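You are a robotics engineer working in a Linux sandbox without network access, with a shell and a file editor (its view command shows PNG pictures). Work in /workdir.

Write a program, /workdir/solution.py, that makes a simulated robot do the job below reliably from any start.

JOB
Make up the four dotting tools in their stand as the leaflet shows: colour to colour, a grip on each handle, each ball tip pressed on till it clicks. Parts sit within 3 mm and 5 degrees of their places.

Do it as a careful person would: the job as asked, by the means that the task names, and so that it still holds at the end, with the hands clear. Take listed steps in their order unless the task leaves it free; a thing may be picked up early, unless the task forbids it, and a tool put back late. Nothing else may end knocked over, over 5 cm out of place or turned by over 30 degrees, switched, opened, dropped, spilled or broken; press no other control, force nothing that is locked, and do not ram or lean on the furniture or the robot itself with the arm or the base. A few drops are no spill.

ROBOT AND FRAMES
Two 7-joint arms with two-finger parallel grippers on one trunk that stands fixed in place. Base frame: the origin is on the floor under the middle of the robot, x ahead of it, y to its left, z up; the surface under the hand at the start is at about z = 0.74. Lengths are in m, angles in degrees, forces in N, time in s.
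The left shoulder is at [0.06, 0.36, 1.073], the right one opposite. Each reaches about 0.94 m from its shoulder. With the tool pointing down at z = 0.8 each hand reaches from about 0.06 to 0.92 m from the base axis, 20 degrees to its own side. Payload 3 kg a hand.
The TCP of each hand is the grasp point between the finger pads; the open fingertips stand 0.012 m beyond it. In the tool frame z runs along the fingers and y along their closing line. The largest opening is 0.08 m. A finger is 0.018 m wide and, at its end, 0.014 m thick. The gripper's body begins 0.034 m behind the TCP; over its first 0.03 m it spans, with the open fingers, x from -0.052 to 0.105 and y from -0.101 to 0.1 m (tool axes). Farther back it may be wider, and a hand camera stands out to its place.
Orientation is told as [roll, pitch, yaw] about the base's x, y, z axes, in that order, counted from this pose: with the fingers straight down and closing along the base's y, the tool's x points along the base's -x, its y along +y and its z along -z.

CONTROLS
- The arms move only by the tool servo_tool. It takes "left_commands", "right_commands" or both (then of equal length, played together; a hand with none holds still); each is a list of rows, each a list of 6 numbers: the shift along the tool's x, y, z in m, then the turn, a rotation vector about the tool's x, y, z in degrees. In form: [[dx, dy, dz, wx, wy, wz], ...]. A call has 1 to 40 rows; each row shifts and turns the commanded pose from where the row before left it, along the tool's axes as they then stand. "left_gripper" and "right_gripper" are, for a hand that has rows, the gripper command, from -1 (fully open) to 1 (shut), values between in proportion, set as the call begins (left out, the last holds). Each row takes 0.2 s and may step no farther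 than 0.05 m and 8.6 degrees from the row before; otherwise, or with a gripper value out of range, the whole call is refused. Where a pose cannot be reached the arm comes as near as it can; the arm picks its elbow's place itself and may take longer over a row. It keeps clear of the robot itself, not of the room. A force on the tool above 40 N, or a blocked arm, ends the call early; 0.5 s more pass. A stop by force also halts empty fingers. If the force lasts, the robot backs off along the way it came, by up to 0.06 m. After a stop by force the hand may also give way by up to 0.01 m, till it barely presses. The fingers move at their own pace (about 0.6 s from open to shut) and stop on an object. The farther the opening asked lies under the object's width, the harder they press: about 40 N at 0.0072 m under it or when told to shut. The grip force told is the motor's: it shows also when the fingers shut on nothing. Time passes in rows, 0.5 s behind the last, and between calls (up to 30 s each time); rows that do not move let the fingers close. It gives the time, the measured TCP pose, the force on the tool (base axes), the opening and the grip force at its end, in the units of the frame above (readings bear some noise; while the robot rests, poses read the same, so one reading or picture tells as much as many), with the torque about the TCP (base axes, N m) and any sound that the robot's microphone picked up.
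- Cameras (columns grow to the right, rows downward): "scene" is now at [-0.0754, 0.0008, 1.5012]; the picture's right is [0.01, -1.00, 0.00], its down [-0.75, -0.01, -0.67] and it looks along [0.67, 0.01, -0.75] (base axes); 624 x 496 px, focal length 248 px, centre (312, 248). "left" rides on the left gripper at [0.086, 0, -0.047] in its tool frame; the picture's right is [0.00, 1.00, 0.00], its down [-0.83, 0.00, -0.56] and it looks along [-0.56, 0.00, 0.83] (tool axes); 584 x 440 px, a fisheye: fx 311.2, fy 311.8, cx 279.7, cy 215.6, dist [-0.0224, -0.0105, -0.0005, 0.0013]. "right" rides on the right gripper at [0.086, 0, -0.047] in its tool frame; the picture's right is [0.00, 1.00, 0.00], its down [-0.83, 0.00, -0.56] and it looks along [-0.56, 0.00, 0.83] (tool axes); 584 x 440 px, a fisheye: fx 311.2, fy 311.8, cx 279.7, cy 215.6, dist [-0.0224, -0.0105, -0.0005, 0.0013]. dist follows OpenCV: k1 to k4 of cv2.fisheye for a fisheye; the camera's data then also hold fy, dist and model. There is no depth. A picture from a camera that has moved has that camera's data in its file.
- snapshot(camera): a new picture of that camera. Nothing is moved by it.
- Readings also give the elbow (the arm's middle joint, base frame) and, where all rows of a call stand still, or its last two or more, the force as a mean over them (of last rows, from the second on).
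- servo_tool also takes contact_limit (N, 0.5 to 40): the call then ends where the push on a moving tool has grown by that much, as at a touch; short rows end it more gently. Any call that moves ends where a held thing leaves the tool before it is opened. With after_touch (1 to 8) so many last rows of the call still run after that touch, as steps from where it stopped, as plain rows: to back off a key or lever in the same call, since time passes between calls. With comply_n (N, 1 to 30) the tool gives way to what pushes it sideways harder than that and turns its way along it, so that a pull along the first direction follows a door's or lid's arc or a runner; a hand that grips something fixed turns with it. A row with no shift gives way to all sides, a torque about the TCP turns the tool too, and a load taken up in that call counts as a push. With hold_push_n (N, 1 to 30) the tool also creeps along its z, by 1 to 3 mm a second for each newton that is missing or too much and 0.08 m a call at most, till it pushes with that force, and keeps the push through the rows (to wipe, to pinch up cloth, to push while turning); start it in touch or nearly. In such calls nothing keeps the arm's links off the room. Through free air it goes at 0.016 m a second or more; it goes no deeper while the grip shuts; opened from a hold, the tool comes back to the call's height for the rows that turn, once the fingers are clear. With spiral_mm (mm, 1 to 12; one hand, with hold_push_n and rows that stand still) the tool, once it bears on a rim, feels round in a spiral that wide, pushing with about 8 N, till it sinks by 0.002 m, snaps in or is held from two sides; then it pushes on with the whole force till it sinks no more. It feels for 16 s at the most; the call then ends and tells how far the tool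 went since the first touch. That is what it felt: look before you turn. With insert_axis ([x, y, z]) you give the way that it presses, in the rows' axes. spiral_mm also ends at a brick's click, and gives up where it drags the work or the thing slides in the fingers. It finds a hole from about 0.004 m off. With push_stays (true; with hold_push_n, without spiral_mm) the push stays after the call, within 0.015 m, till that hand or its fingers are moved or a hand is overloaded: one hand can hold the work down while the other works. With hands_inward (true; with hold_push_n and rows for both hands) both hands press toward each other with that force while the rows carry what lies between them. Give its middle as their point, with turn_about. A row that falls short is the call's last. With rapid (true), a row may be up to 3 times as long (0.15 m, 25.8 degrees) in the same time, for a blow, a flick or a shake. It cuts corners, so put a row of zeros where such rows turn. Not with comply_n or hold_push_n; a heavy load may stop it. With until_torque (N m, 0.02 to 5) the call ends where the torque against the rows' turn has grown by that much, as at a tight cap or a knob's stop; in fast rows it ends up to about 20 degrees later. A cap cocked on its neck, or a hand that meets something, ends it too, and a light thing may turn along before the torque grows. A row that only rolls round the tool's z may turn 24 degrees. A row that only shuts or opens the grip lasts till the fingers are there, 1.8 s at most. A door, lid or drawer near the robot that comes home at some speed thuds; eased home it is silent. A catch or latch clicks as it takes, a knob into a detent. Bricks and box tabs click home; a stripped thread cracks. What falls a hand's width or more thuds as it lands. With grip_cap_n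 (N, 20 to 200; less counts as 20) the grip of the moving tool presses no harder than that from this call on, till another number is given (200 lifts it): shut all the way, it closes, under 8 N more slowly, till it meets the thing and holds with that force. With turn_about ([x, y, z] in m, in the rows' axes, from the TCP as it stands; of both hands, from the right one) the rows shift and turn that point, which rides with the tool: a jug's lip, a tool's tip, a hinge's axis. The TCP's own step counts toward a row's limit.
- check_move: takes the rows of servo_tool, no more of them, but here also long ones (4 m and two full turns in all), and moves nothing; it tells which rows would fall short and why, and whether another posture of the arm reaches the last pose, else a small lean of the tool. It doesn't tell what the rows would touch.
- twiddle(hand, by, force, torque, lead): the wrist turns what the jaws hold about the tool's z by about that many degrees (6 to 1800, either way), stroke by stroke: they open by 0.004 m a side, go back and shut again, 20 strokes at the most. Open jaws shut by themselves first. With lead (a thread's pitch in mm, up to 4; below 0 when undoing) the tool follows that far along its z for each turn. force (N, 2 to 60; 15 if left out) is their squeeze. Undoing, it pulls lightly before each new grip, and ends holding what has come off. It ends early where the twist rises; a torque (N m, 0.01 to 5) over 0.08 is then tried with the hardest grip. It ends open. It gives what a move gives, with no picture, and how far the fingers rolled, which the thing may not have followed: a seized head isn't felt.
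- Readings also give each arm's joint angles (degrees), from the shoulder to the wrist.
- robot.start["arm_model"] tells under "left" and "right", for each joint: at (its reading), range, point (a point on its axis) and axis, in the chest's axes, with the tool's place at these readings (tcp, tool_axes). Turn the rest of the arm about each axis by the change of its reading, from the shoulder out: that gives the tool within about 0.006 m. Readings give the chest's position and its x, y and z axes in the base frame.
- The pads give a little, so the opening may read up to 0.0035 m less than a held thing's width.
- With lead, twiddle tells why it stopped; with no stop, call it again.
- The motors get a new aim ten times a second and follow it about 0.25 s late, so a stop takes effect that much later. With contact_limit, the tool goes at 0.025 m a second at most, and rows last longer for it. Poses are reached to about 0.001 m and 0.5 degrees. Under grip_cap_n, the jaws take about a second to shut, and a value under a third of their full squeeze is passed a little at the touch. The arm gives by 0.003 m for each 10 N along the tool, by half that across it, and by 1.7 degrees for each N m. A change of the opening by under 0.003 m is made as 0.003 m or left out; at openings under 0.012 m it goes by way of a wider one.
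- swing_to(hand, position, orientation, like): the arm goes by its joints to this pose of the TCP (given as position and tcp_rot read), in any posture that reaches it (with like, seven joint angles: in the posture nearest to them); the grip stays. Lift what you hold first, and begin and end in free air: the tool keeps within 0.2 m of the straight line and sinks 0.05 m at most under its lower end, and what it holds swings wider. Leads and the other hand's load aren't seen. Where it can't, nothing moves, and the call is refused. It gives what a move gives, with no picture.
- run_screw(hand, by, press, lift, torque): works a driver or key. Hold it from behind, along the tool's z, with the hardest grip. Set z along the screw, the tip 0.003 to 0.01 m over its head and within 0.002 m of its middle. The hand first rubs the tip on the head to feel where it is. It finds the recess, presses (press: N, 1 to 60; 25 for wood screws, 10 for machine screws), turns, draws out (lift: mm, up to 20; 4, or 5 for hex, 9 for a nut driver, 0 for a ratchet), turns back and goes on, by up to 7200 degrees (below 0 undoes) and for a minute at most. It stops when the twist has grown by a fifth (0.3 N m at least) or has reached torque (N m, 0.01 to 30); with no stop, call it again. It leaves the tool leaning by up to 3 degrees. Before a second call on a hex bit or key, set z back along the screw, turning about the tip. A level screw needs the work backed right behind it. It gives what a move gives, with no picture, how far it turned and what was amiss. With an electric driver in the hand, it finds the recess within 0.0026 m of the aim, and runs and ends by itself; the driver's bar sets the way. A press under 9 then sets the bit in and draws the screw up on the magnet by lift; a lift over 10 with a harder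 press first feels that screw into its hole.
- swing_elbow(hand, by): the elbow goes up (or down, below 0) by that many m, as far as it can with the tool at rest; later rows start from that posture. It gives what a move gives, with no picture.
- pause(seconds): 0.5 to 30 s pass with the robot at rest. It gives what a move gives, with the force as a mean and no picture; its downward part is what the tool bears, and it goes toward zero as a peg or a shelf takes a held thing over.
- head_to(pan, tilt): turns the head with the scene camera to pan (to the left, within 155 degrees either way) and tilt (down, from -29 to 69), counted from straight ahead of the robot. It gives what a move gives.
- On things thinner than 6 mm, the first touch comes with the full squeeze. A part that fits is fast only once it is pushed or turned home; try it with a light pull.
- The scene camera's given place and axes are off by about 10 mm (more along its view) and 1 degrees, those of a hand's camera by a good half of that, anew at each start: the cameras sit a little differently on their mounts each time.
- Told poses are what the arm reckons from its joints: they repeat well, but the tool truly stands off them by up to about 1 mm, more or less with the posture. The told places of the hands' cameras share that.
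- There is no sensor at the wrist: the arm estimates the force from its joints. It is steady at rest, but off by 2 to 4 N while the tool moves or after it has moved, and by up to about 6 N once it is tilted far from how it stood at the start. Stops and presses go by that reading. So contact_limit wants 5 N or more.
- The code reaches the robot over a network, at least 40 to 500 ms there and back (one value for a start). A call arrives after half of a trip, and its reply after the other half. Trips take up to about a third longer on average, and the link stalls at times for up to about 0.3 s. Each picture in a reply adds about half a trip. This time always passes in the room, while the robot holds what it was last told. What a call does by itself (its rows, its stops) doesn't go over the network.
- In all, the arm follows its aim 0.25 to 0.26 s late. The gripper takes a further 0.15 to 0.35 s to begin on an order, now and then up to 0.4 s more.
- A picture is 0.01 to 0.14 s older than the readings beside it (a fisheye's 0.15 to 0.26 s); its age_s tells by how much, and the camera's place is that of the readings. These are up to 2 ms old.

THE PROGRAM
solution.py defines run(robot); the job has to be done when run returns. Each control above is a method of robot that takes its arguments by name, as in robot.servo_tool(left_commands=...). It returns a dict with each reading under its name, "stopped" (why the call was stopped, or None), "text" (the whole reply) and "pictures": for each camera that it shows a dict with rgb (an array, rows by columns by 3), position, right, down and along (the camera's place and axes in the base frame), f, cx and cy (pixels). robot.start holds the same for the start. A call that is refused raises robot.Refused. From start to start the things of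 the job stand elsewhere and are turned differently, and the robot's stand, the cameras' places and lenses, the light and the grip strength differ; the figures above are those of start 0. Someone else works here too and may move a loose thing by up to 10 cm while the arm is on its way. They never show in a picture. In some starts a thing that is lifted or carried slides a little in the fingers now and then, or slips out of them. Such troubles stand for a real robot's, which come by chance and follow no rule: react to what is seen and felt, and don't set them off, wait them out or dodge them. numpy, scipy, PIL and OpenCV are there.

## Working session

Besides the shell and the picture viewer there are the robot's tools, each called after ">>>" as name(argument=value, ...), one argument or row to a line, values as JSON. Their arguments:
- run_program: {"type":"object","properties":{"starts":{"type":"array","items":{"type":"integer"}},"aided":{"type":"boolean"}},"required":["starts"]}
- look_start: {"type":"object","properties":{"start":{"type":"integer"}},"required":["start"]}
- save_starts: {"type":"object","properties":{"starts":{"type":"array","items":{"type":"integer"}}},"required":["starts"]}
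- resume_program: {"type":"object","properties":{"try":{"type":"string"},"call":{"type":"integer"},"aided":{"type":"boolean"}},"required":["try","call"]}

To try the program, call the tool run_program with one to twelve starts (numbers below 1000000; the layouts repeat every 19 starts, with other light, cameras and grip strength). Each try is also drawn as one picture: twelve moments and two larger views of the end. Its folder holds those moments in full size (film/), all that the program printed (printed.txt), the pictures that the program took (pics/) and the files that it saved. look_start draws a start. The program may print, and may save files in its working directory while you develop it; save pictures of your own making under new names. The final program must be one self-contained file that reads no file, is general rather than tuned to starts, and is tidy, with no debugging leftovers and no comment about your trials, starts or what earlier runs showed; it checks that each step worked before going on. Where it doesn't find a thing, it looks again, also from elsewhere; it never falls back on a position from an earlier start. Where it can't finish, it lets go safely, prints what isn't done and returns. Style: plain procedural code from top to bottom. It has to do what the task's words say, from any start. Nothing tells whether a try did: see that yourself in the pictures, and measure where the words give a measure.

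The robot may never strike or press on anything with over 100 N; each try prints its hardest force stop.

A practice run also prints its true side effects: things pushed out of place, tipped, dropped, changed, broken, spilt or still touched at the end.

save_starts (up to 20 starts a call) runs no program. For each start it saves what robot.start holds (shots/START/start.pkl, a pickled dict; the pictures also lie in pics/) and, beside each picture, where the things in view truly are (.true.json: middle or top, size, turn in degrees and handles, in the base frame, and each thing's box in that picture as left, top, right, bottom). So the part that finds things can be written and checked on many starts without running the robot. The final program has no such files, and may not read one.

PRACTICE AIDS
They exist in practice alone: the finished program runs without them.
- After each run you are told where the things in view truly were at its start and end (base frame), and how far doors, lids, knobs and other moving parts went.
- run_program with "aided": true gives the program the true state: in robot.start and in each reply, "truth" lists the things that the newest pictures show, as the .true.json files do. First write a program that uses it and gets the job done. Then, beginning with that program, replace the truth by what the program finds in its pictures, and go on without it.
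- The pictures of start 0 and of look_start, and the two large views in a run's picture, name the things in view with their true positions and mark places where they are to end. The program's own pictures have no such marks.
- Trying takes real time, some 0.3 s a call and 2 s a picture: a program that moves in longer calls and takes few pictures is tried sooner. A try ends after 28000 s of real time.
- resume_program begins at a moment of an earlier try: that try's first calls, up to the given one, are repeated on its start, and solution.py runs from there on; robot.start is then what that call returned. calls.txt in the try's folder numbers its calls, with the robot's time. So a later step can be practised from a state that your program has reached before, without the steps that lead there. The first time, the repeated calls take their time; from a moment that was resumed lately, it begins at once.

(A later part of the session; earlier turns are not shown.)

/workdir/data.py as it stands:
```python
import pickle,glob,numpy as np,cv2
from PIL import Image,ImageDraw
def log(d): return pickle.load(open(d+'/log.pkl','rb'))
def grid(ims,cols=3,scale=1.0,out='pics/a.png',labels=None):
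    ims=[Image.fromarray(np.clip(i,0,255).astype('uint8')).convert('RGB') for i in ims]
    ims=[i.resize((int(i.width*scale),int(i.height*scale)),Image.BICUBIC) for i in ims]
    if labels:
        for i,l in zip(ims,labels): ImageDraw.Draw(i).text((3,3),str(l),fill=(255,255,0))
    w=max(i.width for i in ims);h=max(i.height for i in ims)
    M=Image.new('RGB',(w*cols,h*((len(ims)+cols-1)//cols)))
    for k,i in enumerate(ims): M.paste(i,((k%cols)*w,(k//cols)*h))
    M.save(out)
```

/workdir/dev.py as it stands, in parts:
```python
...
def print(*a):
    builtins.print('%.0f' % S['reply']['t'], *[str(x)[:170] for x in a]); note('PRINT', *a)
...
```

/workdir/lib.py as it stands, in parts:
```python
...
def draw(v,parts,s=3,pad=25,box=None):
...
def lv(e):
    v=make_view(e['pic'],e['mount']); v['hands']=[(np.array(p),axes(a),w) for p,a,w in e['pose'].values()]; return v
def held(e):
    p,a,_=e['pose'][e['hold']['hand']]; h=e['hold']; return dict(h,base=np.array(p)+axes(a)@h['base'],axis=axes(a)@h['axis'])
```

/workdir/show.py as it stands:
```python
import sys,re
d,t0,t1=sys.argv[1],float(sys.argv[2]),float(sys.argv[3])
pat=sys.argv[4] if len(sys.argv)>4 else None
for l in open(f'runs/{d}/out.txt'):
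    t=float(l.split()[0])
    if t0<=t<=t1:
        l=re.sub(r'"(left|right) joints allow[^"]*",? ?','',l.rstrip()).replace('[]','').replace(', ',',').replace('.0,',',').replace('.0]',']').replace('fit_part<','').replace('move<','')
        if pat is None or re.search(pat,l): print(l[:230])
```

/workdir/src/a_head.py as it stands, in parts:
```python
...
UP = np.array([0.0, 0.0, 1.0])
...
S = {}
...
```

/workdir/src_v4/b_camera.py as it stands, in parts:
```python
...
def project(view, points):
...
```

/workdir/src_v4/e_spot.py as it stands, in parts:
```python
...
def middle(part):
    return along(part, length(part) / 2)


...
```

```bash
cd /workdir; python3 show.py 021_start199 520 660 '===|press_home|PRINT|CHOOSE|FIT |CHECK_HOLD|HEIGHT|FIT_STAND|settle' | sed -E 's/j\[[^]]*\]//' | cut -c1-190 | head -90
```

```text
 543.3 CHOOSE_GRASP (3,'right top 30.0 18.0 0.0','tip red base[659.2,-300.8,745.7] axis[-0,0,57.3] m=0.34 s=0.3')
 555.9   servo r [660,-299.4,803.8] [-0.2,30,18.1]  F[-0.5,0.3,4.8] w30.7 settle<take<pick_up 
 556.9   servo r [659.9,-300.7,802.8] [-0.2,30,18]  F[0.1,0.1,4.8] w30.7 shift<settle<take 
 557.8   servo r [658.9,-299.4,803.6] [-0.2,30,18.1]  F[0,-0.2,4] w30.7 shift<settle<take 
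 558.8   servo r [660,-299.4,803.8] [-0.2,30,18.1]  F[0.3,0.2,4.1] w30.7 shift<settle<take 
 561.3 FIT fit_loose<take<pick_up n3 tip red base[659.9,-299.5,745.8] axis[-0,0,57.3] m=0.44 s=0.4 d[0.1,0.3,-0.8]
 561.3 FIT fit_still<take<pick_up n1 tip red base[659.9,-299.5,745.8] axis[-0,0,57.3] m=0.56 s=0.2 d[-0,0.1,-0]
 564.9 CHECK_HOLD tip red base[-9.3,-0,14.8] axis[28.7,-0,-49.6] m=0.62 s=0.3 slid -0.0
 572.6 CHECK_HOLD tip red base[-11,0.8,18.2] axis[28.5,0,-49.7] m=0.48 s=1.0 slid 3.7
 572.6 FIT_STAND [726.4,43.8,778.5] 175.83 n=24
 574.5 CHECK_HOLD tip red base[-11,0.4,18.2] axis[28.5,0,-49.7] m=0.48 s=0.4 slid 3.7
 574.5 FIT_STAND [726.7,43.7,779.1] 175.91 n=21
 574.5 FIT fit_in_stand<line_up<seat n2 grip grey base[817,37.6,813.2] axis[-0.1,-0,57.3] m=0.63 s=0.8 d[0.4,0.3,0.1]
 576.3   servo r [817.9,38,877.7] [-0.1,29.9,-162.3]  F[1.6,-0.6,2.5] w13.0 settle<line_up<seat 
 577.2   servo r [818,37.9,877.7] [-0.1,29.8,-162.3]  F[1.7,-0.6,2.5] w13.0 shift<settle<line_up 
 578.1   servo r [817,38,876.7] [-0.1,29.8,-162.3]  F[1.7,-0.8,2.8] w13.0 shift<settle<line_up 
 578.1 HEIGHT_OVER_SEAT 12.4
 580.1   servo r [817.4,38.8,868.9] [-0.1,30.2,-162.3]  F[2.7,0.1,2.8] w13.0 shift<press_home<seat ["stopped in row 4 (right hand): the force on the tool changed by as much as was asked; the
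 580.1 HEIGHT_OVER_SEAT 4.6
 581.2   servo r [816.9,37.4,868.8] [-0.2,30.2,-162.4]  F[2.9,0.2,5] w13.0 shift<press_home<seat 
 582.3   servo r [817.4,37.7,868.7] [-0.2,30.3,-162.4]  F[2.4,0.1,7.8] w13.0 shift<press_home<seat 
 583.6   servo r [817.5,38.5,868.6] [-0.2,30.4,-162.4]  F[1.6,-0.2,10.8] w13.0 shift<press_home<seat 
 585.0   servo r [817.1,38.8,868.5] [0,30.3,-162.2]  F[1.2,-0.6,13.4] w13.0 shift<press_home<seat 
 586.1   servo r [817.9,39,868.5] [0,30.4,-162.2]  F[1,-0.3,16.3] w13.0 shift<press_home<seat 
 587.0   servo r [817.4,38.7,868.5] [0,30.3,-162.2]  F[1.6,-0.3,12] w13.0 shift<press_home<seat 
 604.2   servo r [818.3,38.4,868.5] [-0.2,30.2,-162.3]  F[2.4,1.5,11.2] w13.0 feel_for_hole<press_home<seat ['the right tool went since the first touch: [0.0006,-0.0003,0]']
 605.3   servo r [818.8,38.4,868.4] [-0.2,30.3,-162.3]  F[1.9,0.9,14.2] w13.0 shift<press_home<seat 
 606.4   servo r [819.3,38.7,868.3] [-0.2,30.4,-162.4]  F[1.4,0.6,16] w13.0 shift<press_home<seat 
 607.6   servo r [819.3,38.7,868.2] [-0.2,30.5,-162.3]  F[1.8,0.7,18.2] w13.0 shift<press_home<seat 
 608.7   servo r [819.6,38.8,868] [-0.2,30.6,-162.3]  F[1.8,0.9,19.5] w13.0 shift<press_home<seat 
 609.7   servo r [819.6,38.8,868] [-0.2,30.5,-162.3]  F[1.9,0.6,15.4] w13.0 shift<press_home<seat 
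 626.6   servo r [820.8,38.4,868.1] [0.2,30.3,-162]  F[1.3,-0.2,10.3] w13.0 feel_for_hole<press_home<seat ['the right tool went since the first touch: [0.0011,-0.0005,0.0001]']
 627.8   servo r [820.8,38.6,868] [-0.1,30.3,-162.1]  F[2.2,-0.4,12.5] w13.0 shift<press_home<seat 
 628.9   servo r [820.8,38.6,868] [-0.2,30.4,-162.1]  F[2.1,-0.3,14.5] w13.0 shift<press_home<seat 
 630.0   servo r [821.1,38.8,867.9] [-0.2,30.5,-162.1]  F[1.8,-0.4,17.1] w13.0 shift<press_home<seat 
 631.1   servo r [821.8,39.4,867.8] [-0.2,30.6,-162.1]  F[2,-0.5,19.7] w13.0 shift<press_home<seat 
 632.3   servo r [822.2,39.1,867.4] [-0.1,30.7,-162.1]  F[2,-0.9,22.8] w13.3 shift<press_home<seat 
 633.4   servo r [822.2,39.9,867.1] [-0.1,30.7,-162]  F[2.3,-0.8,23.8] w13.0 shift<press_home<seat 
 634.5   servo r [821,38.2,856.6] [-0.1,30.3,-162.1]  F[2.4,-0.3,14.1] w13.0 shift<press_home<seat 
 635.6   servo r [821,39.1,856.4] [-0.1,30.4,-162.1]  F[2.8,-0.3,15.4] w13.0 shift<press_home<seat 
 636.8   servo r [821.9,39,856] [-0.2,30.4,-162.1]  F[2.2,-0.2,17.4] w13.0 shift<press_home<seat 
 637.9   servo r [821.9,39.6,856] [-0.2,30.6,-162.1]  F[2.6,0.3,20.3] w13.0 shift<press_home<seat 
 638.9   servo r [821.5,38.8,856.1] [-0.1,30.3,-162.1]  F[2.8,0.7,15.7] w13.0 shift<press_home<seat 
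 638.9 PRINT red tip: the tip does not click
 657.4 CHECK_HOLD tip red base[-10.9,0.2,18.2] axis[28.5,0,-49.7] m=0.15 s=0.2 slid 3.7
```

```bash
cd /workdir; cat > t41.py <<'E'
from lib import *
import sys
L=log('runs/'+sys.argv[1]);ims=[];lab=[]
for t in sys.argv[2:]:
    i=max(i for i,e in enumerate(L) if e['t']<=float(t)+0.05);e=L[i];v=lv(e)
    S.update(stand=e['stand'])
    if e['hold']:
        c=project(v,middle(held(e))).astype(int);box=(max(0,c[0]-70),max(0,c[1]-110),c[0]+70,c[1]+60)
        im=draw(v,[held(e)],box=box)
    else: im=draw(v,[dict(kind='tip',colour='red',base=UP,axis=UP)] and [],box=None) if 0 else cv2.resize(e['pic']['rgb'][150:400,180:380],None,fx=2,fy=2)
    ims.append(im);lab.append('%d %s'%(i,t))
grid(ims,4,1,labels=lab)
E
python3 t41.py 021_start199 564.9 572.6 574.5 657.4
```

```text
(no output)
```

View /workdir/pics/a.png

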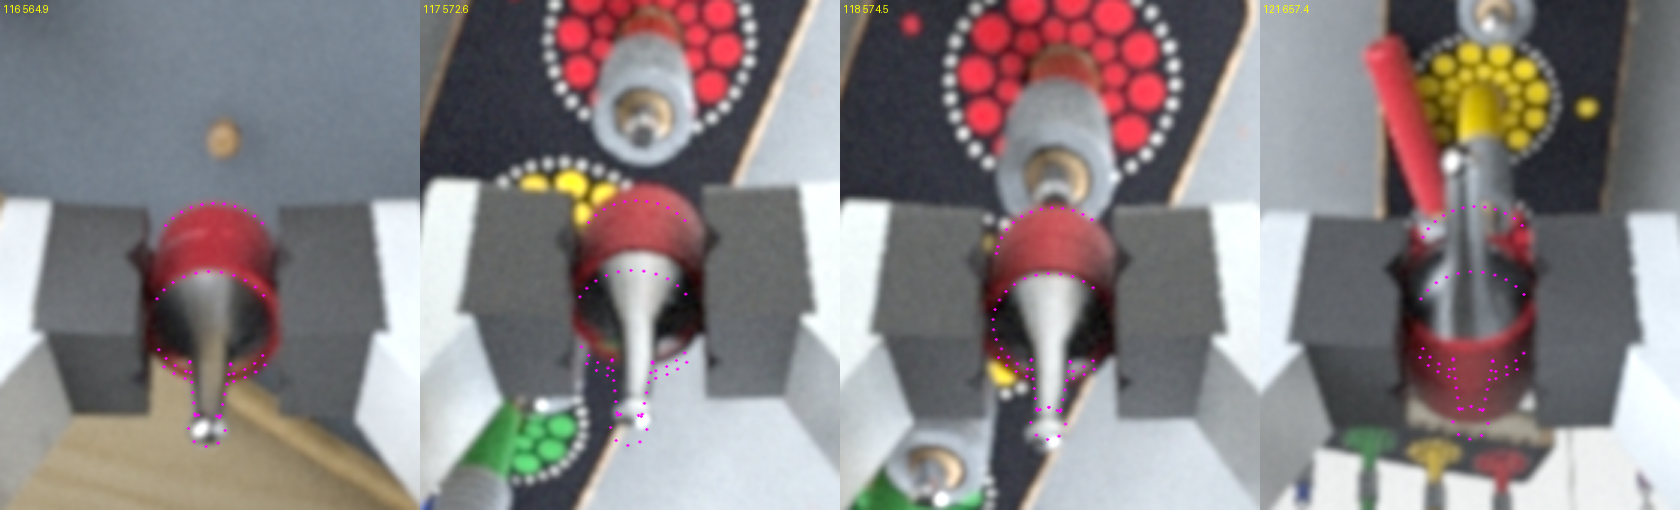

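```bash
cd /workdir; cat > t42.py <<'E'
import re,glob,sys
rows=[]
for f in sorted(glob.glob('runs/01[1-9]*/out.txt')+glob.glob('runs/02*/out.txt')):
    L=open(f).read().split('\n');cur=None;hold=None
    for l in L:
        if 'CHECK_HOLD tip' in l: hold=l
        if 'settle<line_up' in l: F0=float(re.search(r'F\[[^,]*, [^,]*, ([^\]]*)\]',l).group(1))
        if 'press_home' in l and 'servo' in l:
            F=float(re.search(r'F\[[^,]*, [^,]*, ([^\]]*)\]',l).group(1));z=float(re.search(r'servo \w \[[^,]*, [^,]*, ([^\]]*)\]',l).group(1))
            tilt=float(re.search(r'servo \w \[[^\]]*\] \[[^,]*, ([^,]*),',l).group(1))
            if cur is None: cur=dict(f=f[5:-8],t=float(l.split()[0]),z0=z,tilt=tilt,F=[],sp=0,snap=None,h=None,slid=re.search(r'slid (\S+)',hold).group(1),m=re.search(r'm=(\S+)',hold).group(1),F0=F0)
            cur['sp']+='feel_for' in l
            if 'snap' in l and cur['snap'] is None: cur['snap']=(round(max(cur['F'],default=0)-cur['F0'],1),round(cur['z0']-z,1),'feel_for' in l)
            cur['F'].append(F)
        elif 'HEIGHT_OVER' in l and cur and cur['h'] is None: cur['h']=float(l.split()[-1])
        elif cur and 'HEIGHT' not in l: rows.append(cur);cur=None
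import numpy as np
ok=[r for r in rows if r['snap'] and not r['sp']]
print(len(rows),len(ok));print('force before snap',np.percentile([r['snap'][0] for r in ok],[0,10,50,90,99,100]));print('h',np.percentile([r['h'] for r in ok if r['h'] is not None],[0,2,10,50,90,98,100]));print('drop',np.percentile([r['snap'][1] for r in ok],[0,2,10,50,90,98,100]))
for r in rows:
    if r not in ok or r['snap'][0]>11.5: print(r['f'],r['t'],'tilt',r['tilt'],'slid',r['slid'],'m',r['m'],'h',r['h'],'spirals',r['sp'],'snap',r['snap'])
for lo,hi in((-20,5),(5,15),(15,25),(25,50)):
    R=[r for r in rows if lo<=r['tilt']<hi];print(lo,hi,len(R),sum(r in ok for r in R))
E
python3 t42.py
```

```text
Traceback (most recent call last):
  File "/workdir/t42.py", line 11, in <module>
    if cur is None: cur=dict(f=f[5:-8],t=float(l.split()[0]),z0=z,tilt=tilt,F=[],sp=0,snap=None,h=None,slid=re.search(r'slid (\S+)',hold).group(1),m=re.search(r'm=(\S+)',hold).group(1),F0=F0)
                                                                                                            ^^^^^^^^^^^^^^^^^^^^^^^^^^^^^^^^^^^
AttributeError: 'NoneType' object has no attribute 'group'
```

```bash
cd /workdir; sed -i "s/slid=re.search(r'slid (\\\\S+)',hold).group(1)/slid=(re.findall(r'slid (\\\\S+)',hold) or ['?'])[0]/" t42.py; python3 t42.py
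```

```text
205 176
force before snap [ 3.8   8.3   9.85 11.35 12.8  13.  ]
h [2.8  3.9  4.4  5.2  6.2  7.05 7.9 ]
drop [4.2  4.55 5.1  5.5  6.1  9.   9.4 ]
011_start10 419.8 tilt -0.2 slid ? m 0.33 h 8.4 spirals 1 snap (7.6, 9.7, False)
011_start11 502.6 tilt -0.2 slid ? m 0.29 h 8.2 spirals 1 snap (0.3, 8.7, True)
011_start11 536.2 tilt 1.6 slid ? m 0.47 h 7.6 spirals 0 snap (11.6, 6.3, False)
011_start12 448.4 tilt 0.3 slid ? m 0.63 h 7.7 spirals 0 snap (12.8, 9.4, False)
011_start12 556.6 tilt 0.0 slid ? m 0.69 h 8.3 spirals 1 snap (-1.6, 7.9, True)
011_start18 550.6 tilt -0.1 slid ? m 0.70 h 4.6 spirals 0 snap (12.8, 5.7, False)
011_start20 531.1 tilt 20.1 slid ? m 0.68 h 5.7 spirals 0 snap (12.5, 7.2, False)
011_start20 581.9 tilt 10.5 slid ? m 0.72 h 8.0 spirals 0 snap None
011_start20 624.4 tilt 25.2 slid ? m 0.55 h 0.7 spirals 0 snap None
011_start20 663.2 tilt 25.5 slid ? m 0.57 h 0.3 spirals 0 snap None
011_start20 700.4 tilt 25.6 slid ? m 0.55 h 0.4 spirals 0 snap None
011_start20 740.5 tilt 28.1 slid ? m 0.59 h -1.6 spirals 0 snap None
011_start8 572.5 tilt 0.0 slid ? m 0.61 h 5.7 spirals 0 snap (11.8, 5.8, False)
012_start12 547.2 tilt 0.4 slid -0.3 m 0.64 h 4.7 spirals 0 snap (12.0, 5.6, False)
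012_start6 541.7 tilt -0.5 slid 0.8 m 0.69 h 8.0 spirals 1 snap (-1.5, 8.0, True)
013_start101 425.2 tilt -0.1 slid 0.6 m 0.53 h 8.0 spirals 1 snap (-0.3, 7.7, True)
013_start101 544.7 tilt 0.1 slid 0.4 m 0.69 h 7.6 spirals 1 snap (-1.3, 7.1, True)
013_start104 954.5 tilt 20.5 slid -1.7 m 0.44 h 7.4 spirals 1 snap (0.9, 4.2, True)
013_start108 596.2 tilt 10.2 slid -0.5 m 0.65 h 8.9 spirals 3 snap (16.8, 10.1, False)
013_start111 526.4 tilt 0.4 slid -0.1 m 0.59 h 7.2 spirals 1 snap (2.4, 6.2, True)
013_start99 577.7 tilt 0.2 slid -0.6 m 0.65 h 7.5 spirals 1 snap (1.3, 6.5, True)
017_start1 1376.1 tilt 2.4 slid -0.8 m 0.61 h 7.0 spirals 1 snap (1.0, 4.7, True)
018_start2 1024.3 tilt 0.5 slid 2.3 m 0.64 h 7.1 spirals 1 snap (-0.3, 7.4, True)
018_start3 2590.3 tilt 39.8 slid 1.1 m 0.58 h 4.2 spirals 0 snap (12.7, 6.8, False)
018_start4 835.5 tilt -10.6 slid 0.5 m 0.40 h 10.9 spirals 3 snap None
020_start10 1063.4 tilt 0.0 slid -0.1 m 0.56 h 5.9 spirals 0 snap (13.0, 6.5, False)
020_start10 1171.6 tilt 4.7 slid -0.2 m 0.64 h 5.8 spirals 0 snap (12.1, 5.2, False)
020_start13 1074.6 tilt 1.0 slid -0.6 m 0.67 h 7.0 spirals 1 snap (0.0, 4.0, True)
020_start13 1116.2 tilt 9.8 slid 1.9 m 0.64 h 3.7 spirals 0 snap (12.1, 5.4, False)
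020_start17 1074.2 tilt 40.6 slid 1.0 m 0.53 h 4.0 spirals 0 snap (11.8, 5.3, False)
020_start17 1291.9 tilt 3.0 slid -0.0 m 0.49 h 7.2 spirals 1 snap (0.2, 4.7, True)
021_start191 601.5 tilt 11.2 slid -0.7 m 0.74 h 7.1 spirals 1 snap (4.6, 6.1, True)
021_start199 580.1 tilt 30.2 slid 3.7 m 0.48 h 4.6 spirals 2 snap None
021_start199 1051.1 tilt 20.3 slid -0.3 m 0.48 h -2.4 spirals 2 snap None
021_start199 1481.1 tilt 28.5 slid 2.1 m 0.54 h -3.8 spirals 2 snap None
021_start199 2006.9 tilt 20.1 slid 0.4 m 0.46 h -3.0 spirals 2 snap None
021_start199 2815.8 tilt 10.0 slid 0.1 m 0.59 h -2.5 spirals 2 snap None
021_start203 547.3 tilt 20.6 slid 0.3 m 0.68 h 8.4 spirals 3 snap None
021_start203 804.7 tilt 9.6 slid 1.1 m 0.64 h 7.3 spirals 3 snap None
021_start203 1017.0 tilt 9.7 slid -0.2 m 0.65 h 8.2 spirals 3 snap (19.0, 11.7, False)
021_start205 583.6 tilt 31.0 slid -2.0 m 0.57 h 5.3 spirals 0 snap (11.7, 5.7, False)
-20 5 146 133
5 15 20 14
15 25 20 16
25 50 19 13
```

```bash
cd /workdir; python3 show.py 021_start191 305 375 '===|PRINT|CHOOSE|CLOSE_IN|SPOT grip grey \[' | cut -c1-200; echo;  python3 show.py 021_start193 455 520 '===|PRINT|CHOOSE|CLOSE_IN|SPOT grip grey \[' | cut -c1-200; echo;  python3 show.py 021_start202 370 450 '===|PRINT|CHOOSE|CLOSE_IN|SPOT grip grey \[' | cut -c1-200; echo;  python3 show.py 021_start204 545 630 '===|PRINT|CHOOSE|CLOSE_IN|SPOT grip grey \[' | cut -c1-200; echo; python3 show.py 021_start203 440 510 '===|PRINT|CHOOSE|CLOSE_IN|SPOT grip grey \[|FIT ' | cut -c1-200; echo; python3 show.py 021_start203 40 90 '===|PRINT|CHOOSE|CLOSE_IN|FIT |take' | cut -c1-200
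```

```text
 312.5 ===== grip blue
 320.1 SPOT grip grey [([580,-310,760],(0.83),True_),([571,-360,760],(0.82),True_),([597,-212,759],(0.69),True_),([588,-261,759],(0.63),True_)]
 320.1 SPOT grip grey [([580,-310,760],(0.83),True_),([571,-360,760],(0.82),True_),([597,-212,759],(0.69),True_),([588,-261,759],(0.63),True_),([655,-397,748],(0.43),False_)]
 320.1 CHOOSE_GRASP (2.5,'right top 20.0 42.0 0.0','grip grey base[588.3,-261.2,744.8] axis[0,-0,57.3] m=0.63 s=0.4')
 329.0 PRINT blue grip: the grip is no longer where it was seen
 343.8 SPOT grip grey [([571,-360,761],(0.78),True_),([649,-251,760],(0.73),True_),([597,-212,760],(0.67),True_),([579,-311,760],(0.65),True_)]
 343.8 SPOT grip grey [([649,-251,760],(0.73),True_),([597,-212,760],(0.67),True_),([579,-311,760],(0.65),True_)]
 343.8 CHOOSE_GRASP (2.6,'right top 20.0 78.0 0.0','grip grey base[596.7,-212.4,745.2] axis[0,-0.1,57.3] m=0.67 s=0.6')
 356.1 CLOSE_IN grip grey base[596.9,-211.6,746] axis[-0,-0.1,57.3] m=0.62 s=0.5

 465.6 SPOT grip grey [([740,-201,760],(0.67),True_),([754,-250,760],(0.66),True_),([705,-21,756],(0.47),True_)]
 465.6 SPOT grip grey [([740,-201,760],(0.67),True_),([754,-250,760],(0.66),True_)]
 465.6 CHOOSE_GRASP (8.2,'right top 0.0 -24.0 0.0','grip grey base[740.4,-200.8,746] axis[-0,-0,57.3] m=0.67 s=0.8')
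 478.0 PRINT blue grip: the grip is no longer where it was seen
 492.7 SPOT grip grey [([783,-235,759],(0.62),True_),([781,-346,760],(0.62),True_),([754,-249,759],(0.61),True_),([706,-22,756],(0.51),True_)]
 492.7 SPOT grip grey [([783,-235,759],(0.62),True_),([781,-346,760],(0.62),True_),([754,-249,759],(0.62),True_)]
 492.7 CHOOSE_GRASP (8,'right top 0.0 12.0 0.0','grip grey base[754.2,-248.8,745] axis[0,-0.1,57.3] m=0.61 s=0.5')
 505.6 CLOSE_IN grip grey base[753.1,-248.6,746.2] axis[-0,-0.1,57.3] m=0.44 s=0.7

 383.6 ===== grip red
 393.0 SPOT grip grey [([549,-379,760],(0.7),True_),([497,-239,760],(0.68),True_),([532,-332,759],(0.66),True_),([514,-285,759],(0.63),True_)]
 393.0 SPOT grip grey [([549,-379,760],(0.7),True_),([497,-239,760],(0.68),True_),([532,-332,759],(0.66),True_),([514,-285,759],(0.63),True_)]
 393.0 CHOOSE_GRASP (0.3,'right top 0.0 -18.0 0.0','grip grey base[514.5,-285.5,744.6] axis[-0.1,-0,57.3] m=0.63 s=0.5')
 402.9 PRINT red grip: the grip is no longer where it was seen
 420.8 SPOT grip grey [([549,-379,760],(0.76),True_),([497,-239,759],(0.69),True_),([531,-332,760],(0.68),True_),([573,-316,759],(0.63),True_)]
 420.8 SPOT grip grey [([549,-379,760],(0.76),True_),([497,-239,759],(0.69),True_),([531,-332,760],(0.68),True_),([573,-316,759],(0.63),True_)]
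 420.8 CHOOSE_GRASP (0.2,'right top 0.0 -18.0 0.0','grip grey base[531.4,-332.4,745.1] axis[-0.1,-0,57.3] m=0.68 s=0.6')
 434.0 CLOSE_IN grip grey base[531.8,-332.2,743.8] axis[-0.1,-0,57.3] m=0.60 s=0.5

 558.5 ===== grip blue
 567.5 SPOT grip grey [([608,-173,759],(0.64),True_)]
 567.5 SPOT grip grey [([608,-173,759],(0.64),True_)]
 567.5 CHOOSE_GRASP (0,'right top 0.0 18.0 0.0','grip grey base[607.7,-172.8,744.7] axis[-0,0,57.3] m=0.64 s=0.4')
 577.1 PRINT blue grip: the grip is no longer where it was seen
 598.5 SPOT grip grey [([644,-251,759],(0.74),True_)]
 598.5 SPOT grip grey [([644,-251,759],(0.74),True_)]
 598.5 CHOOSE_GRASP (0,'right top 0.0 12.0 0.0','grip grey base[643.5,-251.4,745] axis[-0,0,57.3] m=0.74 s=0.5')
 613.3 CLOSE_IN grip grey base[643.4,-250.8,744.7] axis[-0.1,-0,57.3] m=0.61 s=0.4

 442.1 FIT fit_in_stand<line_up<seat n2 handle yellow base[790.2,-56,750.4] axis[-0,0,57.3] m=0.53 s=0.2 d[-0.1,-0,0.1]
 450.1 FIT fit_in_stand<shows_seated<g n1 grip grey base[790.5,-55.7,812.6] axis[0.1,-0,57.3] m=0.63 s=0.4 d[0.1,0.2,-0.1]
 450.1 ===== grip red
 458.2 SPOT grip grey [([601,-372,759],(0.77),True_)]
 458.2 SPOT grip grey [([601,-372,759],(0.77),True_)]
 458.2 CHOOSE_GRASP (1.4,'right top 10.0 -6.0 0.0','grip grey base[600.8,-371.9,744.9] axis[0,-0,57.3] m=0.77 s=0.4')
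 464.1 CLOSE_IN grip grey base[601.8,-371.8,743.7] axis[0,-0,57.3] m=0.63 s=0.7
 467.4 FIT fit_loose<take<pick_up n3 grip grey base[602.3,-371.9,742.7] axis[0,-0,57.3] m=0.48 s=0.6 d[0.5,-0.1,-1]
 467.4 FIT fit_still<take<pick_up n1 grip grey base[602.2,-371.8,742.5] axis[-0,-0,57.3] m=0.23 s=0.5 d[-0.1,0.1,-0.1]
 467.4 PRINT red grip: the grip is not between the fingers
 480.4 SPOT grip grey [([601,-372,759],(0.67),True_)]
 480.4 SPOT grip grey [([601,-372,759],(0.67),True_)]
 480.4 CHOOSE_GRASP (1.4,'right top 10.0 24.0 0.0','grip grey base[601.3,-372.5,744.8] axis[-0,0,57.3] m=0.67 s=0.4')
 488.7 CLOSE_IN grip grey base[601.2,-371.8,745.5] axis[-0.1,-0,57.3] m=0.61 s=0.4
 492.0 FIT fit_loose<take<pick_up n3 grip grey base[601.1,-371.6,745.6] axis[-0.1,-0,57.3] m=0.55 s=0.3 d[-0.1,0.2,0]
 492.0 FIT fit_still<take<pick_up n1 grip grey base[601,-371.4,745.6] axis[-0.1,-0,57.3] m=0.56 s=0.6 d[-0.1,0.2,0]
 502.5 FIT fit_in_stand<line_up<seat n2 handle red base[804.8,-114.1,749.6] axis[0.1,-0.1,57.3] m=0.52 s=0.5 d[0.1,-0.3,-0]

  46.7 CHOOSE_GRASP (5.3,'left side 0.0 22.01 0.16','handle blue base[551.9,256,757.6] axis[53.1,21.5,-0.1] m=0.72 s=0.9')
  54.0 CLOSE_IN handle blue base[551.9,256.5,758.4] axis[53.2,21.3,-0.4] m=0.65 s=0.4
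  55.0   servo l [596.7,274.1,801.6] [-0.1,-0.1,21.6] j[26,28,-15,128,16,26,20] F[2.1,1.1,0.7] w29.6 settle<take<pick_up 
  57.3   servo l [596.8,274.4,761.3] [-0.1,0,21.7] j[24,33,-12,126,18,22,18] F[1.3,0.3,2.3] w29.6 shift<take<pick_up 
  57.3 PIC 15 left take<pick_up<bring<fit_on
  57.3 FIT fit_loose<take<pick_up n3 handle blue base[551.6,256.5,759.6] axis[53.2,21.3,-0.7] m=0.64 s=0.6 d[-0.3,-0,1.3]
  57.3 FIT fit_still<take<pick_up n1 handle blue base[551.7,256.5,759.6] axis[53.2,21.3,-0.7] m=0.75 s=0.4 d[0.1,0.1,0]
  58.9   servo l [596.8,274.5,761.4] [-0.1,-0.1,21.7] j[24,33,-12,126,18,22,18] F[1.1,-0.7,2.6] w21.8 set_jaws<close_on<take 
  60.5   servo l [596.8,274.4,761.4] [-0.1,-0.1,21.7] j[24,33,-12,126,18,22,18] F[1,0.2,2.3] w29.8 set_jaws<close_on<take 
  60.5 PRINT blue handle: the fingers missed the handle
  74.3 CHOOSE_GRASP (5.1,'left side 0.0 21.86 -0.08','handle blue base[552.2,255.9,755.5] axis[53.2,21.3,0.8] m=0.72 s=0.8')
  83.3 CLOSE_IN handle blue base[552,256.1,759.1] axis[53.2,21.4,-0.5] m=0.76 s=1.2
  84.2   servo l [574.4,264.6,802.5] [0.1,-0.1,21.7] j[31,26,-18,132,18,25,19] F[1.5,1.7,1.2] w29.8 settle<take<pick_up 
  86.6   servo l [573.9,264.9,761.9] [0.1,-0.1,21.7] j[28,32,-15,130,21,21,17] F[0.3,1,1.7] w29.8 shift<take<pick_up 
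  86.6 PIC 20 left take<pick_up<bring<fit_on
  86.6 FIT fit_loose<take<pick_up n3 handle blue base[551.6,256.1,759.9] axis[53.2,21.3,-0.7] m=0.70 s=0.5 d[-0.3,0,0.7]
  86.6 FIT fit_still<take<pick_up n1 handle blue base[551.6,256.2,759.9] axis[53.2,21.4,-0.7] m=0.68 s=0.4 d[-0,0.1,0]
  88.4   servo l [574,265,761.9] [0.1,-0.1,21.7] j[28,32,-15,130,21,21,17] F[0.3,0.9,1.7] w11.6 set_jaws<close_on<take 
  89.5   servo l [573.9,264.9,812.4] [0.1,-0.1,21.7] j[31,24,-19,132,17,26,20] F[0.7,1.2,0] w11.6 shift<take<pick_up 
  89.5 PIC 21 left take<pick_up<bring<fit_on
```

```bash
cd /workdir; python3 show.py 021_start193 280 360 '===|PRINT|CHOOSE|CHECK_HOLD|slide_home|HEIGHT|FIT_STAND|settle<line' | sed -E 's/j\[[^]]*\]//' | cut -c1-200; python3 show.py 021_start193 40 280 '===|PRINT|CHOOSE' | cut -c1-150; echo; python3 show.py 021_start203 520 700 '===|PRINT|CHOOSE|CHECK_HOLD|HEIGHT|FIT|settle<line|press_home' | sed -E 's/j\[[^]]*\]//' | cut -c1-170 | grep -v "shift<press_home<seat $"; grep -c ELBOW runs/021*/out.txt
```

```text
 283.1 CHECK_HOLD handle yellow base[-57.5,-0.5,67.8] axis[37.1,-0,-43.7] m=0.59 s=0.7 slid 8.4
 295.7 CHECK_HOLD handle yellow base[-51.1,0.4,67.2] axis[35,-0,-45.4] m=0.53 s=2.8 slid 3.9
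 295.7 FIT_STAND [863,18,777.7] 93.41 n=77
 298.1 CHECK_HOLD handle yellow base[-46.1,0,70.6] axis[32.3,0,-47.3] m=0.42 s=0.7 slid 3.8
 298.1 FIT_STAND [862.7,17.7,777.4] 93.45 n=76
 299.4   servo r [862.4,-12.9,866.1] [0.1,34.3,-161.8]  F[-0.4,-0.3,-1.3] w8.5 settle<line_up<seat 
 300.2   servo r [863.5,-13,864.9] [0,34.3,-161.9]  F[0.7,-0.1,-1.4] w8.5 shift<settle<line_up 
 301.0   servo r [862.7,-11.9,866.3] [0.1,34.3,-161.8]  F[0.7,-0.6,-1.8] w8.5 shift<settle<line_up 
 301.7   servo r [862.5,-13.1,866] [0.1,34.3,-161.9]  F[0.5,-0.3,-2.5] w8.5 shift<settle<line_up 
 301.7 HEIGHT_OVER_SEAT 32.3
 303.3   servo r [863.9,-13.1,858.8] [0.1,34.3,-161.9]  F[0.5,-0.7,-2.3] w8.5 shift<slide_home<seat ["stopped in row 5 (right hand): the force on the tool changed by as much as was asked; the commande
 303.3 HEIGHT_OVER_SEAT 25.1
 303.3 HEIGHT_OVER_SEAT 25.1
 304.6   servo r [863.6,-12.8,858.7] [0.1,34.3,-161.8]  F[0.6,0.6,-1.6] w8.5 shift<slide_home<seat ["stopped in row 3 (right hand): the force on the tool changed by as much as was asked; the commanded
 304.6 HEIGHT_OVER_SEAT 25.0
 321.7   servo r [862.4,-12.1,857.2] [0.5,34.8,-160.6]  F[3.1,0.9,2.9] w8.5 feel_for_hole<slide_home<seat ['the right tool went since the first touch: [-0.0011,0.0008,-0.0015]']
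 321.7 HEIGHT_OVER_SEAT 23.5
 321.7 HEIGHT_OVER_SEAT 23.5
 322.9   servo r [861.9,-12.1,857.2] [0.3,34.3,-160.7]  F[1.5,1.2,-2.5] w8.5 shift<slide_home<seat ["stopped in row 3 (right hand): the force on the tool changed by as much as was asked; the commanded
 322.9 HEIGHT_OVER_SEAT 23.5
 322.9 PRINT yellow handle: the handle does not go down
 340.8 CHECK_HOLD handle yellow base[-51.1,-0.4,65.4] axis[36,0.4,-44.6] m=0.74 s=1.1 slid 2.5
 340.8 FIT_STAND [863.2,18.1,777.8] 93.39 n=78
 343.1 CHECK_HOLD handle yellow base[-51,-0.4,65.5] axis[36,0.5,-44.6] m=0.35 s=0.6 slid 2.6
 343.1 FIT_STAND [863.4,17.6,776.6] 93.45 n=76
 344.5   servo r [863.1,-11.7,864.1] [0.2,38.9,173.9]  F[-0.1,-0.2,-0.5] w8.5 settle<line_up<seat 
 345.3   servo r [864.5,-12.3,863.8] [0.2,38.9,173.9]  F[0,-0.6,-0.6] w8.5 shift<settle<line_up 
 346.1   servo r [863.9,-11.9,863.6] [0.9,38.9,174.3]  F[0.2,-0.6,-1.4] w8.5 shift<settle<line_up 
 346.1 HEIGHT_OVER_SEAT 31.9
 348.7   servo r [863.2,-12,829.6] [0.9,38.9,174.2]  F[-0.2,0.4,5.4] w8.5 shift<slide_home<seat 
 348.7 HEIGHT_OVER_SEAT -2.1
 352.2 FIT_STAND [863.2,18.5,778.1] 93.48 n=74
 352.2 ===== handle red
  47.2 CHOOSE_GRASP (10.5,'left pinch 0.0 2.86 0.58','handle blue base[654.2,269.1,757.1] axis[57.2,2.9,0.5] m=0.71 s=0.7')
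  90.5 CHOOSE_GRASP (3,'right side 0.0 -30.22 0.0','handle blue base[641.6,-15.7,747.3] axis[49.5,-28.8,-1.3] m=0.65 s=0.5')
 144.4 ===== handle green
 153.4 CHOOSE_GRASP (9.7,'left side 0.0 2.74 0.0','handle green base[656.6,220.2,758] axis[57.2,2.7,0.5] m=0.73 s=0.9')
 194.6 CHOOSE_GRASP (4.1,'right side 0.0 14.57 0.0','handle green base[655.4,-32.4,747.5] axis[55.4,14.4,-1.6] m=0.61 s=0.5')
 244.6 ===== handle yellow
 253.5 CHOOSE_GRASP (4.7,'left side 0.0 3.02 0.0','handle yellow base[659.3,169.7,757.5] axis[57.2,3,0.6] m=0.80 s=0.5')

 528.7 FIT fit_loose<take<pick_up n3 tip blue base[669.8,-387.4,745.3] axis[-0,-0.1,57.3] m=0.43 s=0.2 d[0.1,0.1,0.1]
 528.7 FIT fit_still<take<pick_up n1 tip blue base[669.9,-387.4,745.3] axis[-0,-0.1,57.3] m=0.56 s=0.1 d[0,0,-0]
 531.7 CHECK_HOLD tip blue base[-5.9,1.3,15] axis[19.5,0,-53.9] m=0.57 s=1.6 slid -0.2
 540.3 CHECK_HOLD tip blue base[-5.5,0.3,15.7] axis[19.8,0,-53.8] m=0.65 s=2.9 slid 0.3
 540.3 FIT_STAND [782.3,-26.8,778.4] 104.45 n=77
 542.0 CHECK_HOLD tip blue base[-5.4,0.2,15.7] axis[19.7,0.1,-53.8] m=0.68 s=0.3 slid 0.3
 542.0 FIT_STAND [783.1,-26.9,778.1] 104.79 n=77
 542.0 FIT fit_in_stand<line_up<seat n2 grip grey base[760.4,60.2,812] axis[0.1,0.1,57.3] m=0.66 s=0.6 d[0.3,0.1,-0.1]
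 543.4   servo r [760.3,61,872.4] [-0.3,20.3,-173.9]  F[-1.7,1,2.4] w13.0 settle<line_up<seat 
 544.1   servo r [760.3,59.7,872.1] [-0.3,20.3,-174]  F[-1.1,1.1,2.6] w13.0 shift<settle<line_up 
 544.9   servo r [759.3,61,871.1] [-0.2,20.3,-173.9]  F[-1.4,1.6,2.7] w13.0 shift<settle<line_up 
 545.6   servo r [760.3,59.8,871.9] [-0.3,20.3,-174]  F[-2,1.5,2.4] w13.0 shift<settle<line_up 
 545.6 HEIGHT_OVER_SEAT 13.2
 547.3   servo r [761.2,60.7,867.1] [-0.5,20.6,-174]  F[-1.9,0.7,2.4] w13.0 shift<press_home<seat ["stopped in row 5 (right hand): the force on the tool changed by as muc
 547.3 HEIGHT_OVER_SEAT 8.4
 564.4   servo r [761.2,61.1,866.8] [-0.1,20.5,-174]  F[-1.3,2.1,8.6] w13.0 feel_for_hole<press_home<seat ['the right tool went since the first touch: [0.0007,0.0011,-0.0
 584.8   servo r [762.3,60.6,866.7] [-0.2,20.3,-174.4]  F[-0.8,0.9,9.4] w13.0 feel_for_hole<press_home<seat ['the right tool went since the first touch: [0.0011,-0.0008,0
 606.2   servo r [763,62.1,866.2] [0,20.5,-174.1]  F[-1.4,1.4,9.3] w13.0 feel_for_hole<press_home<seat ['the right tool went since the first touch: [0.0004,0.0009,0.0001]
 616.5 PRINT blue tip: the tip does not click
 633.0 CHECK_HOLD tip blue base[-5.3,-0.6,15.8] axis[19.8,0.1,-53.8] m=0.25 s=0.9 slid 0.4
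 649.4 CHOOSE_GRASP (1.9,'right side 0.0 204.44 0.0','tip blue base[665,-76.7,747.3] axis[-52.2,-23.7,-1.1] m=0.67 s=0.6')
 667.3 FIT fit_loose<take<pick_up n3 tip blue base[665.3,-76.4,748.4] axis[-52.3,-23.2,-3.1] m=0.54 s=0.5 d[0.2,0,0.7]
 667.3 FIT fit_still<take<pick_up n1 tip blue base[665.3,-76.4,748.4] axis[-52.3,-23.2,-3.1] m=0.52 s=0.2 d[-0.1,-0,0]
 670.2 CHECK_HOLD tip blue base[-2.6,-0.4,5.5] axis[-57.2,-0,2.7] m=0.49 s=0.7 slid 0.1
 671.9 PRINT blue tip: the right hand was stopped: stopped in row 4 (right hand): the held thing left the tool; the commanded pose is now the measured one
 692.1 FIT_STAND [782,-27.2,777.9] 104.54 n=80
 692.1 FIT fit_in_stand<shows_seated<g n2 tip blue base[759.9,60,844.5] axis[0.2,0,57.3] m=0.14 s=1.3 d[0.6,0.1,2.7]
runs/021_start191/out.txt:0
runs/021_start192/out.txt:0
runs/021_start193/out.txt:0
runs/021_start197/out.txt:1
runs/021_start199/out.txt:3
runs/021_start201/out.txt:0
runs/021_start202/out.txt:0
runs/021_start203/out.txt:0
runs/021_start204/out.txt:0
runs/021_start205/out.txt:0
runs/021_start207/out.txt:0
runs/021_start208/out.txt:0
```

```bash
cd /workdir; cat > t43.py <<'E'
import re,glob,numpy as np
R=[]
for f in sorted(glob.glob('runs/01[1-9]*/out.txt')+glob.glob('runs/02*/out.txt')):
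    L=[l for l in open(f).read().split('\n') if ' servo ' in l];P=lambda l:np.array(eval(re.search(r'servo \w (\[[^\]]*\])',l).group(1)))
    for i,l in enumerate(L):
        if 'settle<line_up' in L[i-1] and 'press_home' in l:
            n=1
            while 'settle<line_up' in L[i-n-1]: n+=1
            miss='feel_for' in L[i+1]
            R.append((*(P(l)-P(L[i-1]))[:2],n,P(l)[0],miss,float(re.search(r'servo \w \[[^\]]*\] \[[^,]*, [^,]*, ([^\]]*)\]',l).group(1))))
R=np.array(R);d=np.hypot(R[:,0],R[:,1])
print('mean',R[:,:2].mean(0),'sd',R[:,:2].std(0),'pct',np.percentile(d,[50,90,99]))
print('miss',R[R[:,4]>0].round(1));print('settle calls',np.bincount(R[:,2].astype(int)))
for lo,hi in((500,650),(650,750),(750,900)):
    m=(R[:,3]>lo)&(R[:,3]<=hi);print(lo,hi,m.sum(),R[m,:2].mean(0).round(2),R[m,:2].std(0).round(2),R[m,4].mean().round(2))
E
python3 t43.py
```

```text
mean [0.56439024 0.24829268] sd [0.4344329  0.43106166] pct [0.76157731 1.26487389 1.63963235]
miss [[-1.000e-01  1.000e-01  4.000e+00  7.722e+02  1.000e+00  2.410e+01]
 [ 8.000e-01  0.000e+00  2.000e+00  7.087e+02  1.000e+00  2.380e+01]
 [ 1.000e-01  1.000e-01  1.000e+00  5.350e+02  1.000e+00  3.030e+01]
 [ 9.000e-01  3.000e-01  3.000e+00  6.641e+02  1.000e+00  3.590e+01]
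 [ 3.000e-01  4.000e-01  4.000e+00  6.687e+02  1.000e+00  3.600e+01]
 [ 7.000e-01  5.000e-01  1.000e+00  6.647e+02  1.000e+00  3.020e+01]
 [ 1.000e+00 -6.000e-01  3.000e+00  8.148e+02  1.000e+00 -1.622e+02]
 [ 9.000e-01 -5.000e-01  4.000e+00  7.909e+02  1.000e+00  1.501e+02]
 [ 8.000e-01  2.000e-01  4.000e+00  7.182e+02  1.000e+00  2.380e+01]
 [ 7.000e-01  2.000e-01  1.000e+00  7.537e+02  1.000e+00  4.820e+01]
 [ 0.000e+00 -1.000e-01  4.000e+00  6.620e+02  1.000e+00 -2.390e+01]
 [-1.000e-01 -5.000e-01  2.000e+00  5.697e+02  1.000e+00 -4.190e+01]
 [ 7.000e-01 -7.000e-01  4.000e+00  7.430e+02  1.000e+00 -2.980e+01]
 [ 7.000e-01  7.000e-01  1.000e+00  7.900e+02  1.000e+00  2.400e+01]
 [ 1.000e+00  6.000e-01  1.000e+00  6.765e+02  1.000e+00  2.990e+01]
 [ 1.100e+00  3.000e-01  1.000e+00  7.667e+02  1.000e+00 -1.679e+02]
 [ 9.000e-01  9.000e-01  4.000e+00  7.612e+02  1.000e+00 -1.740e+02]
 [ 3.000e-01  0.000e+00  1.000e+00  7.757e+02  1.000e+00  1.500e+02]
 [ 3.000e-01 -3.000e-01  1.000e+00  7.911e+02  1.000e+00  1.501e+02]]
settle calls [  0 102  40  23  40]
500 650 49 [0.47 0.33] [0.43 0.44] 0.04
650 750 79 [0.66 0.21] [0.43 0.41] 0.1
750 900 77 [0.53 0.23] [0.42 0.44] 0.12
```

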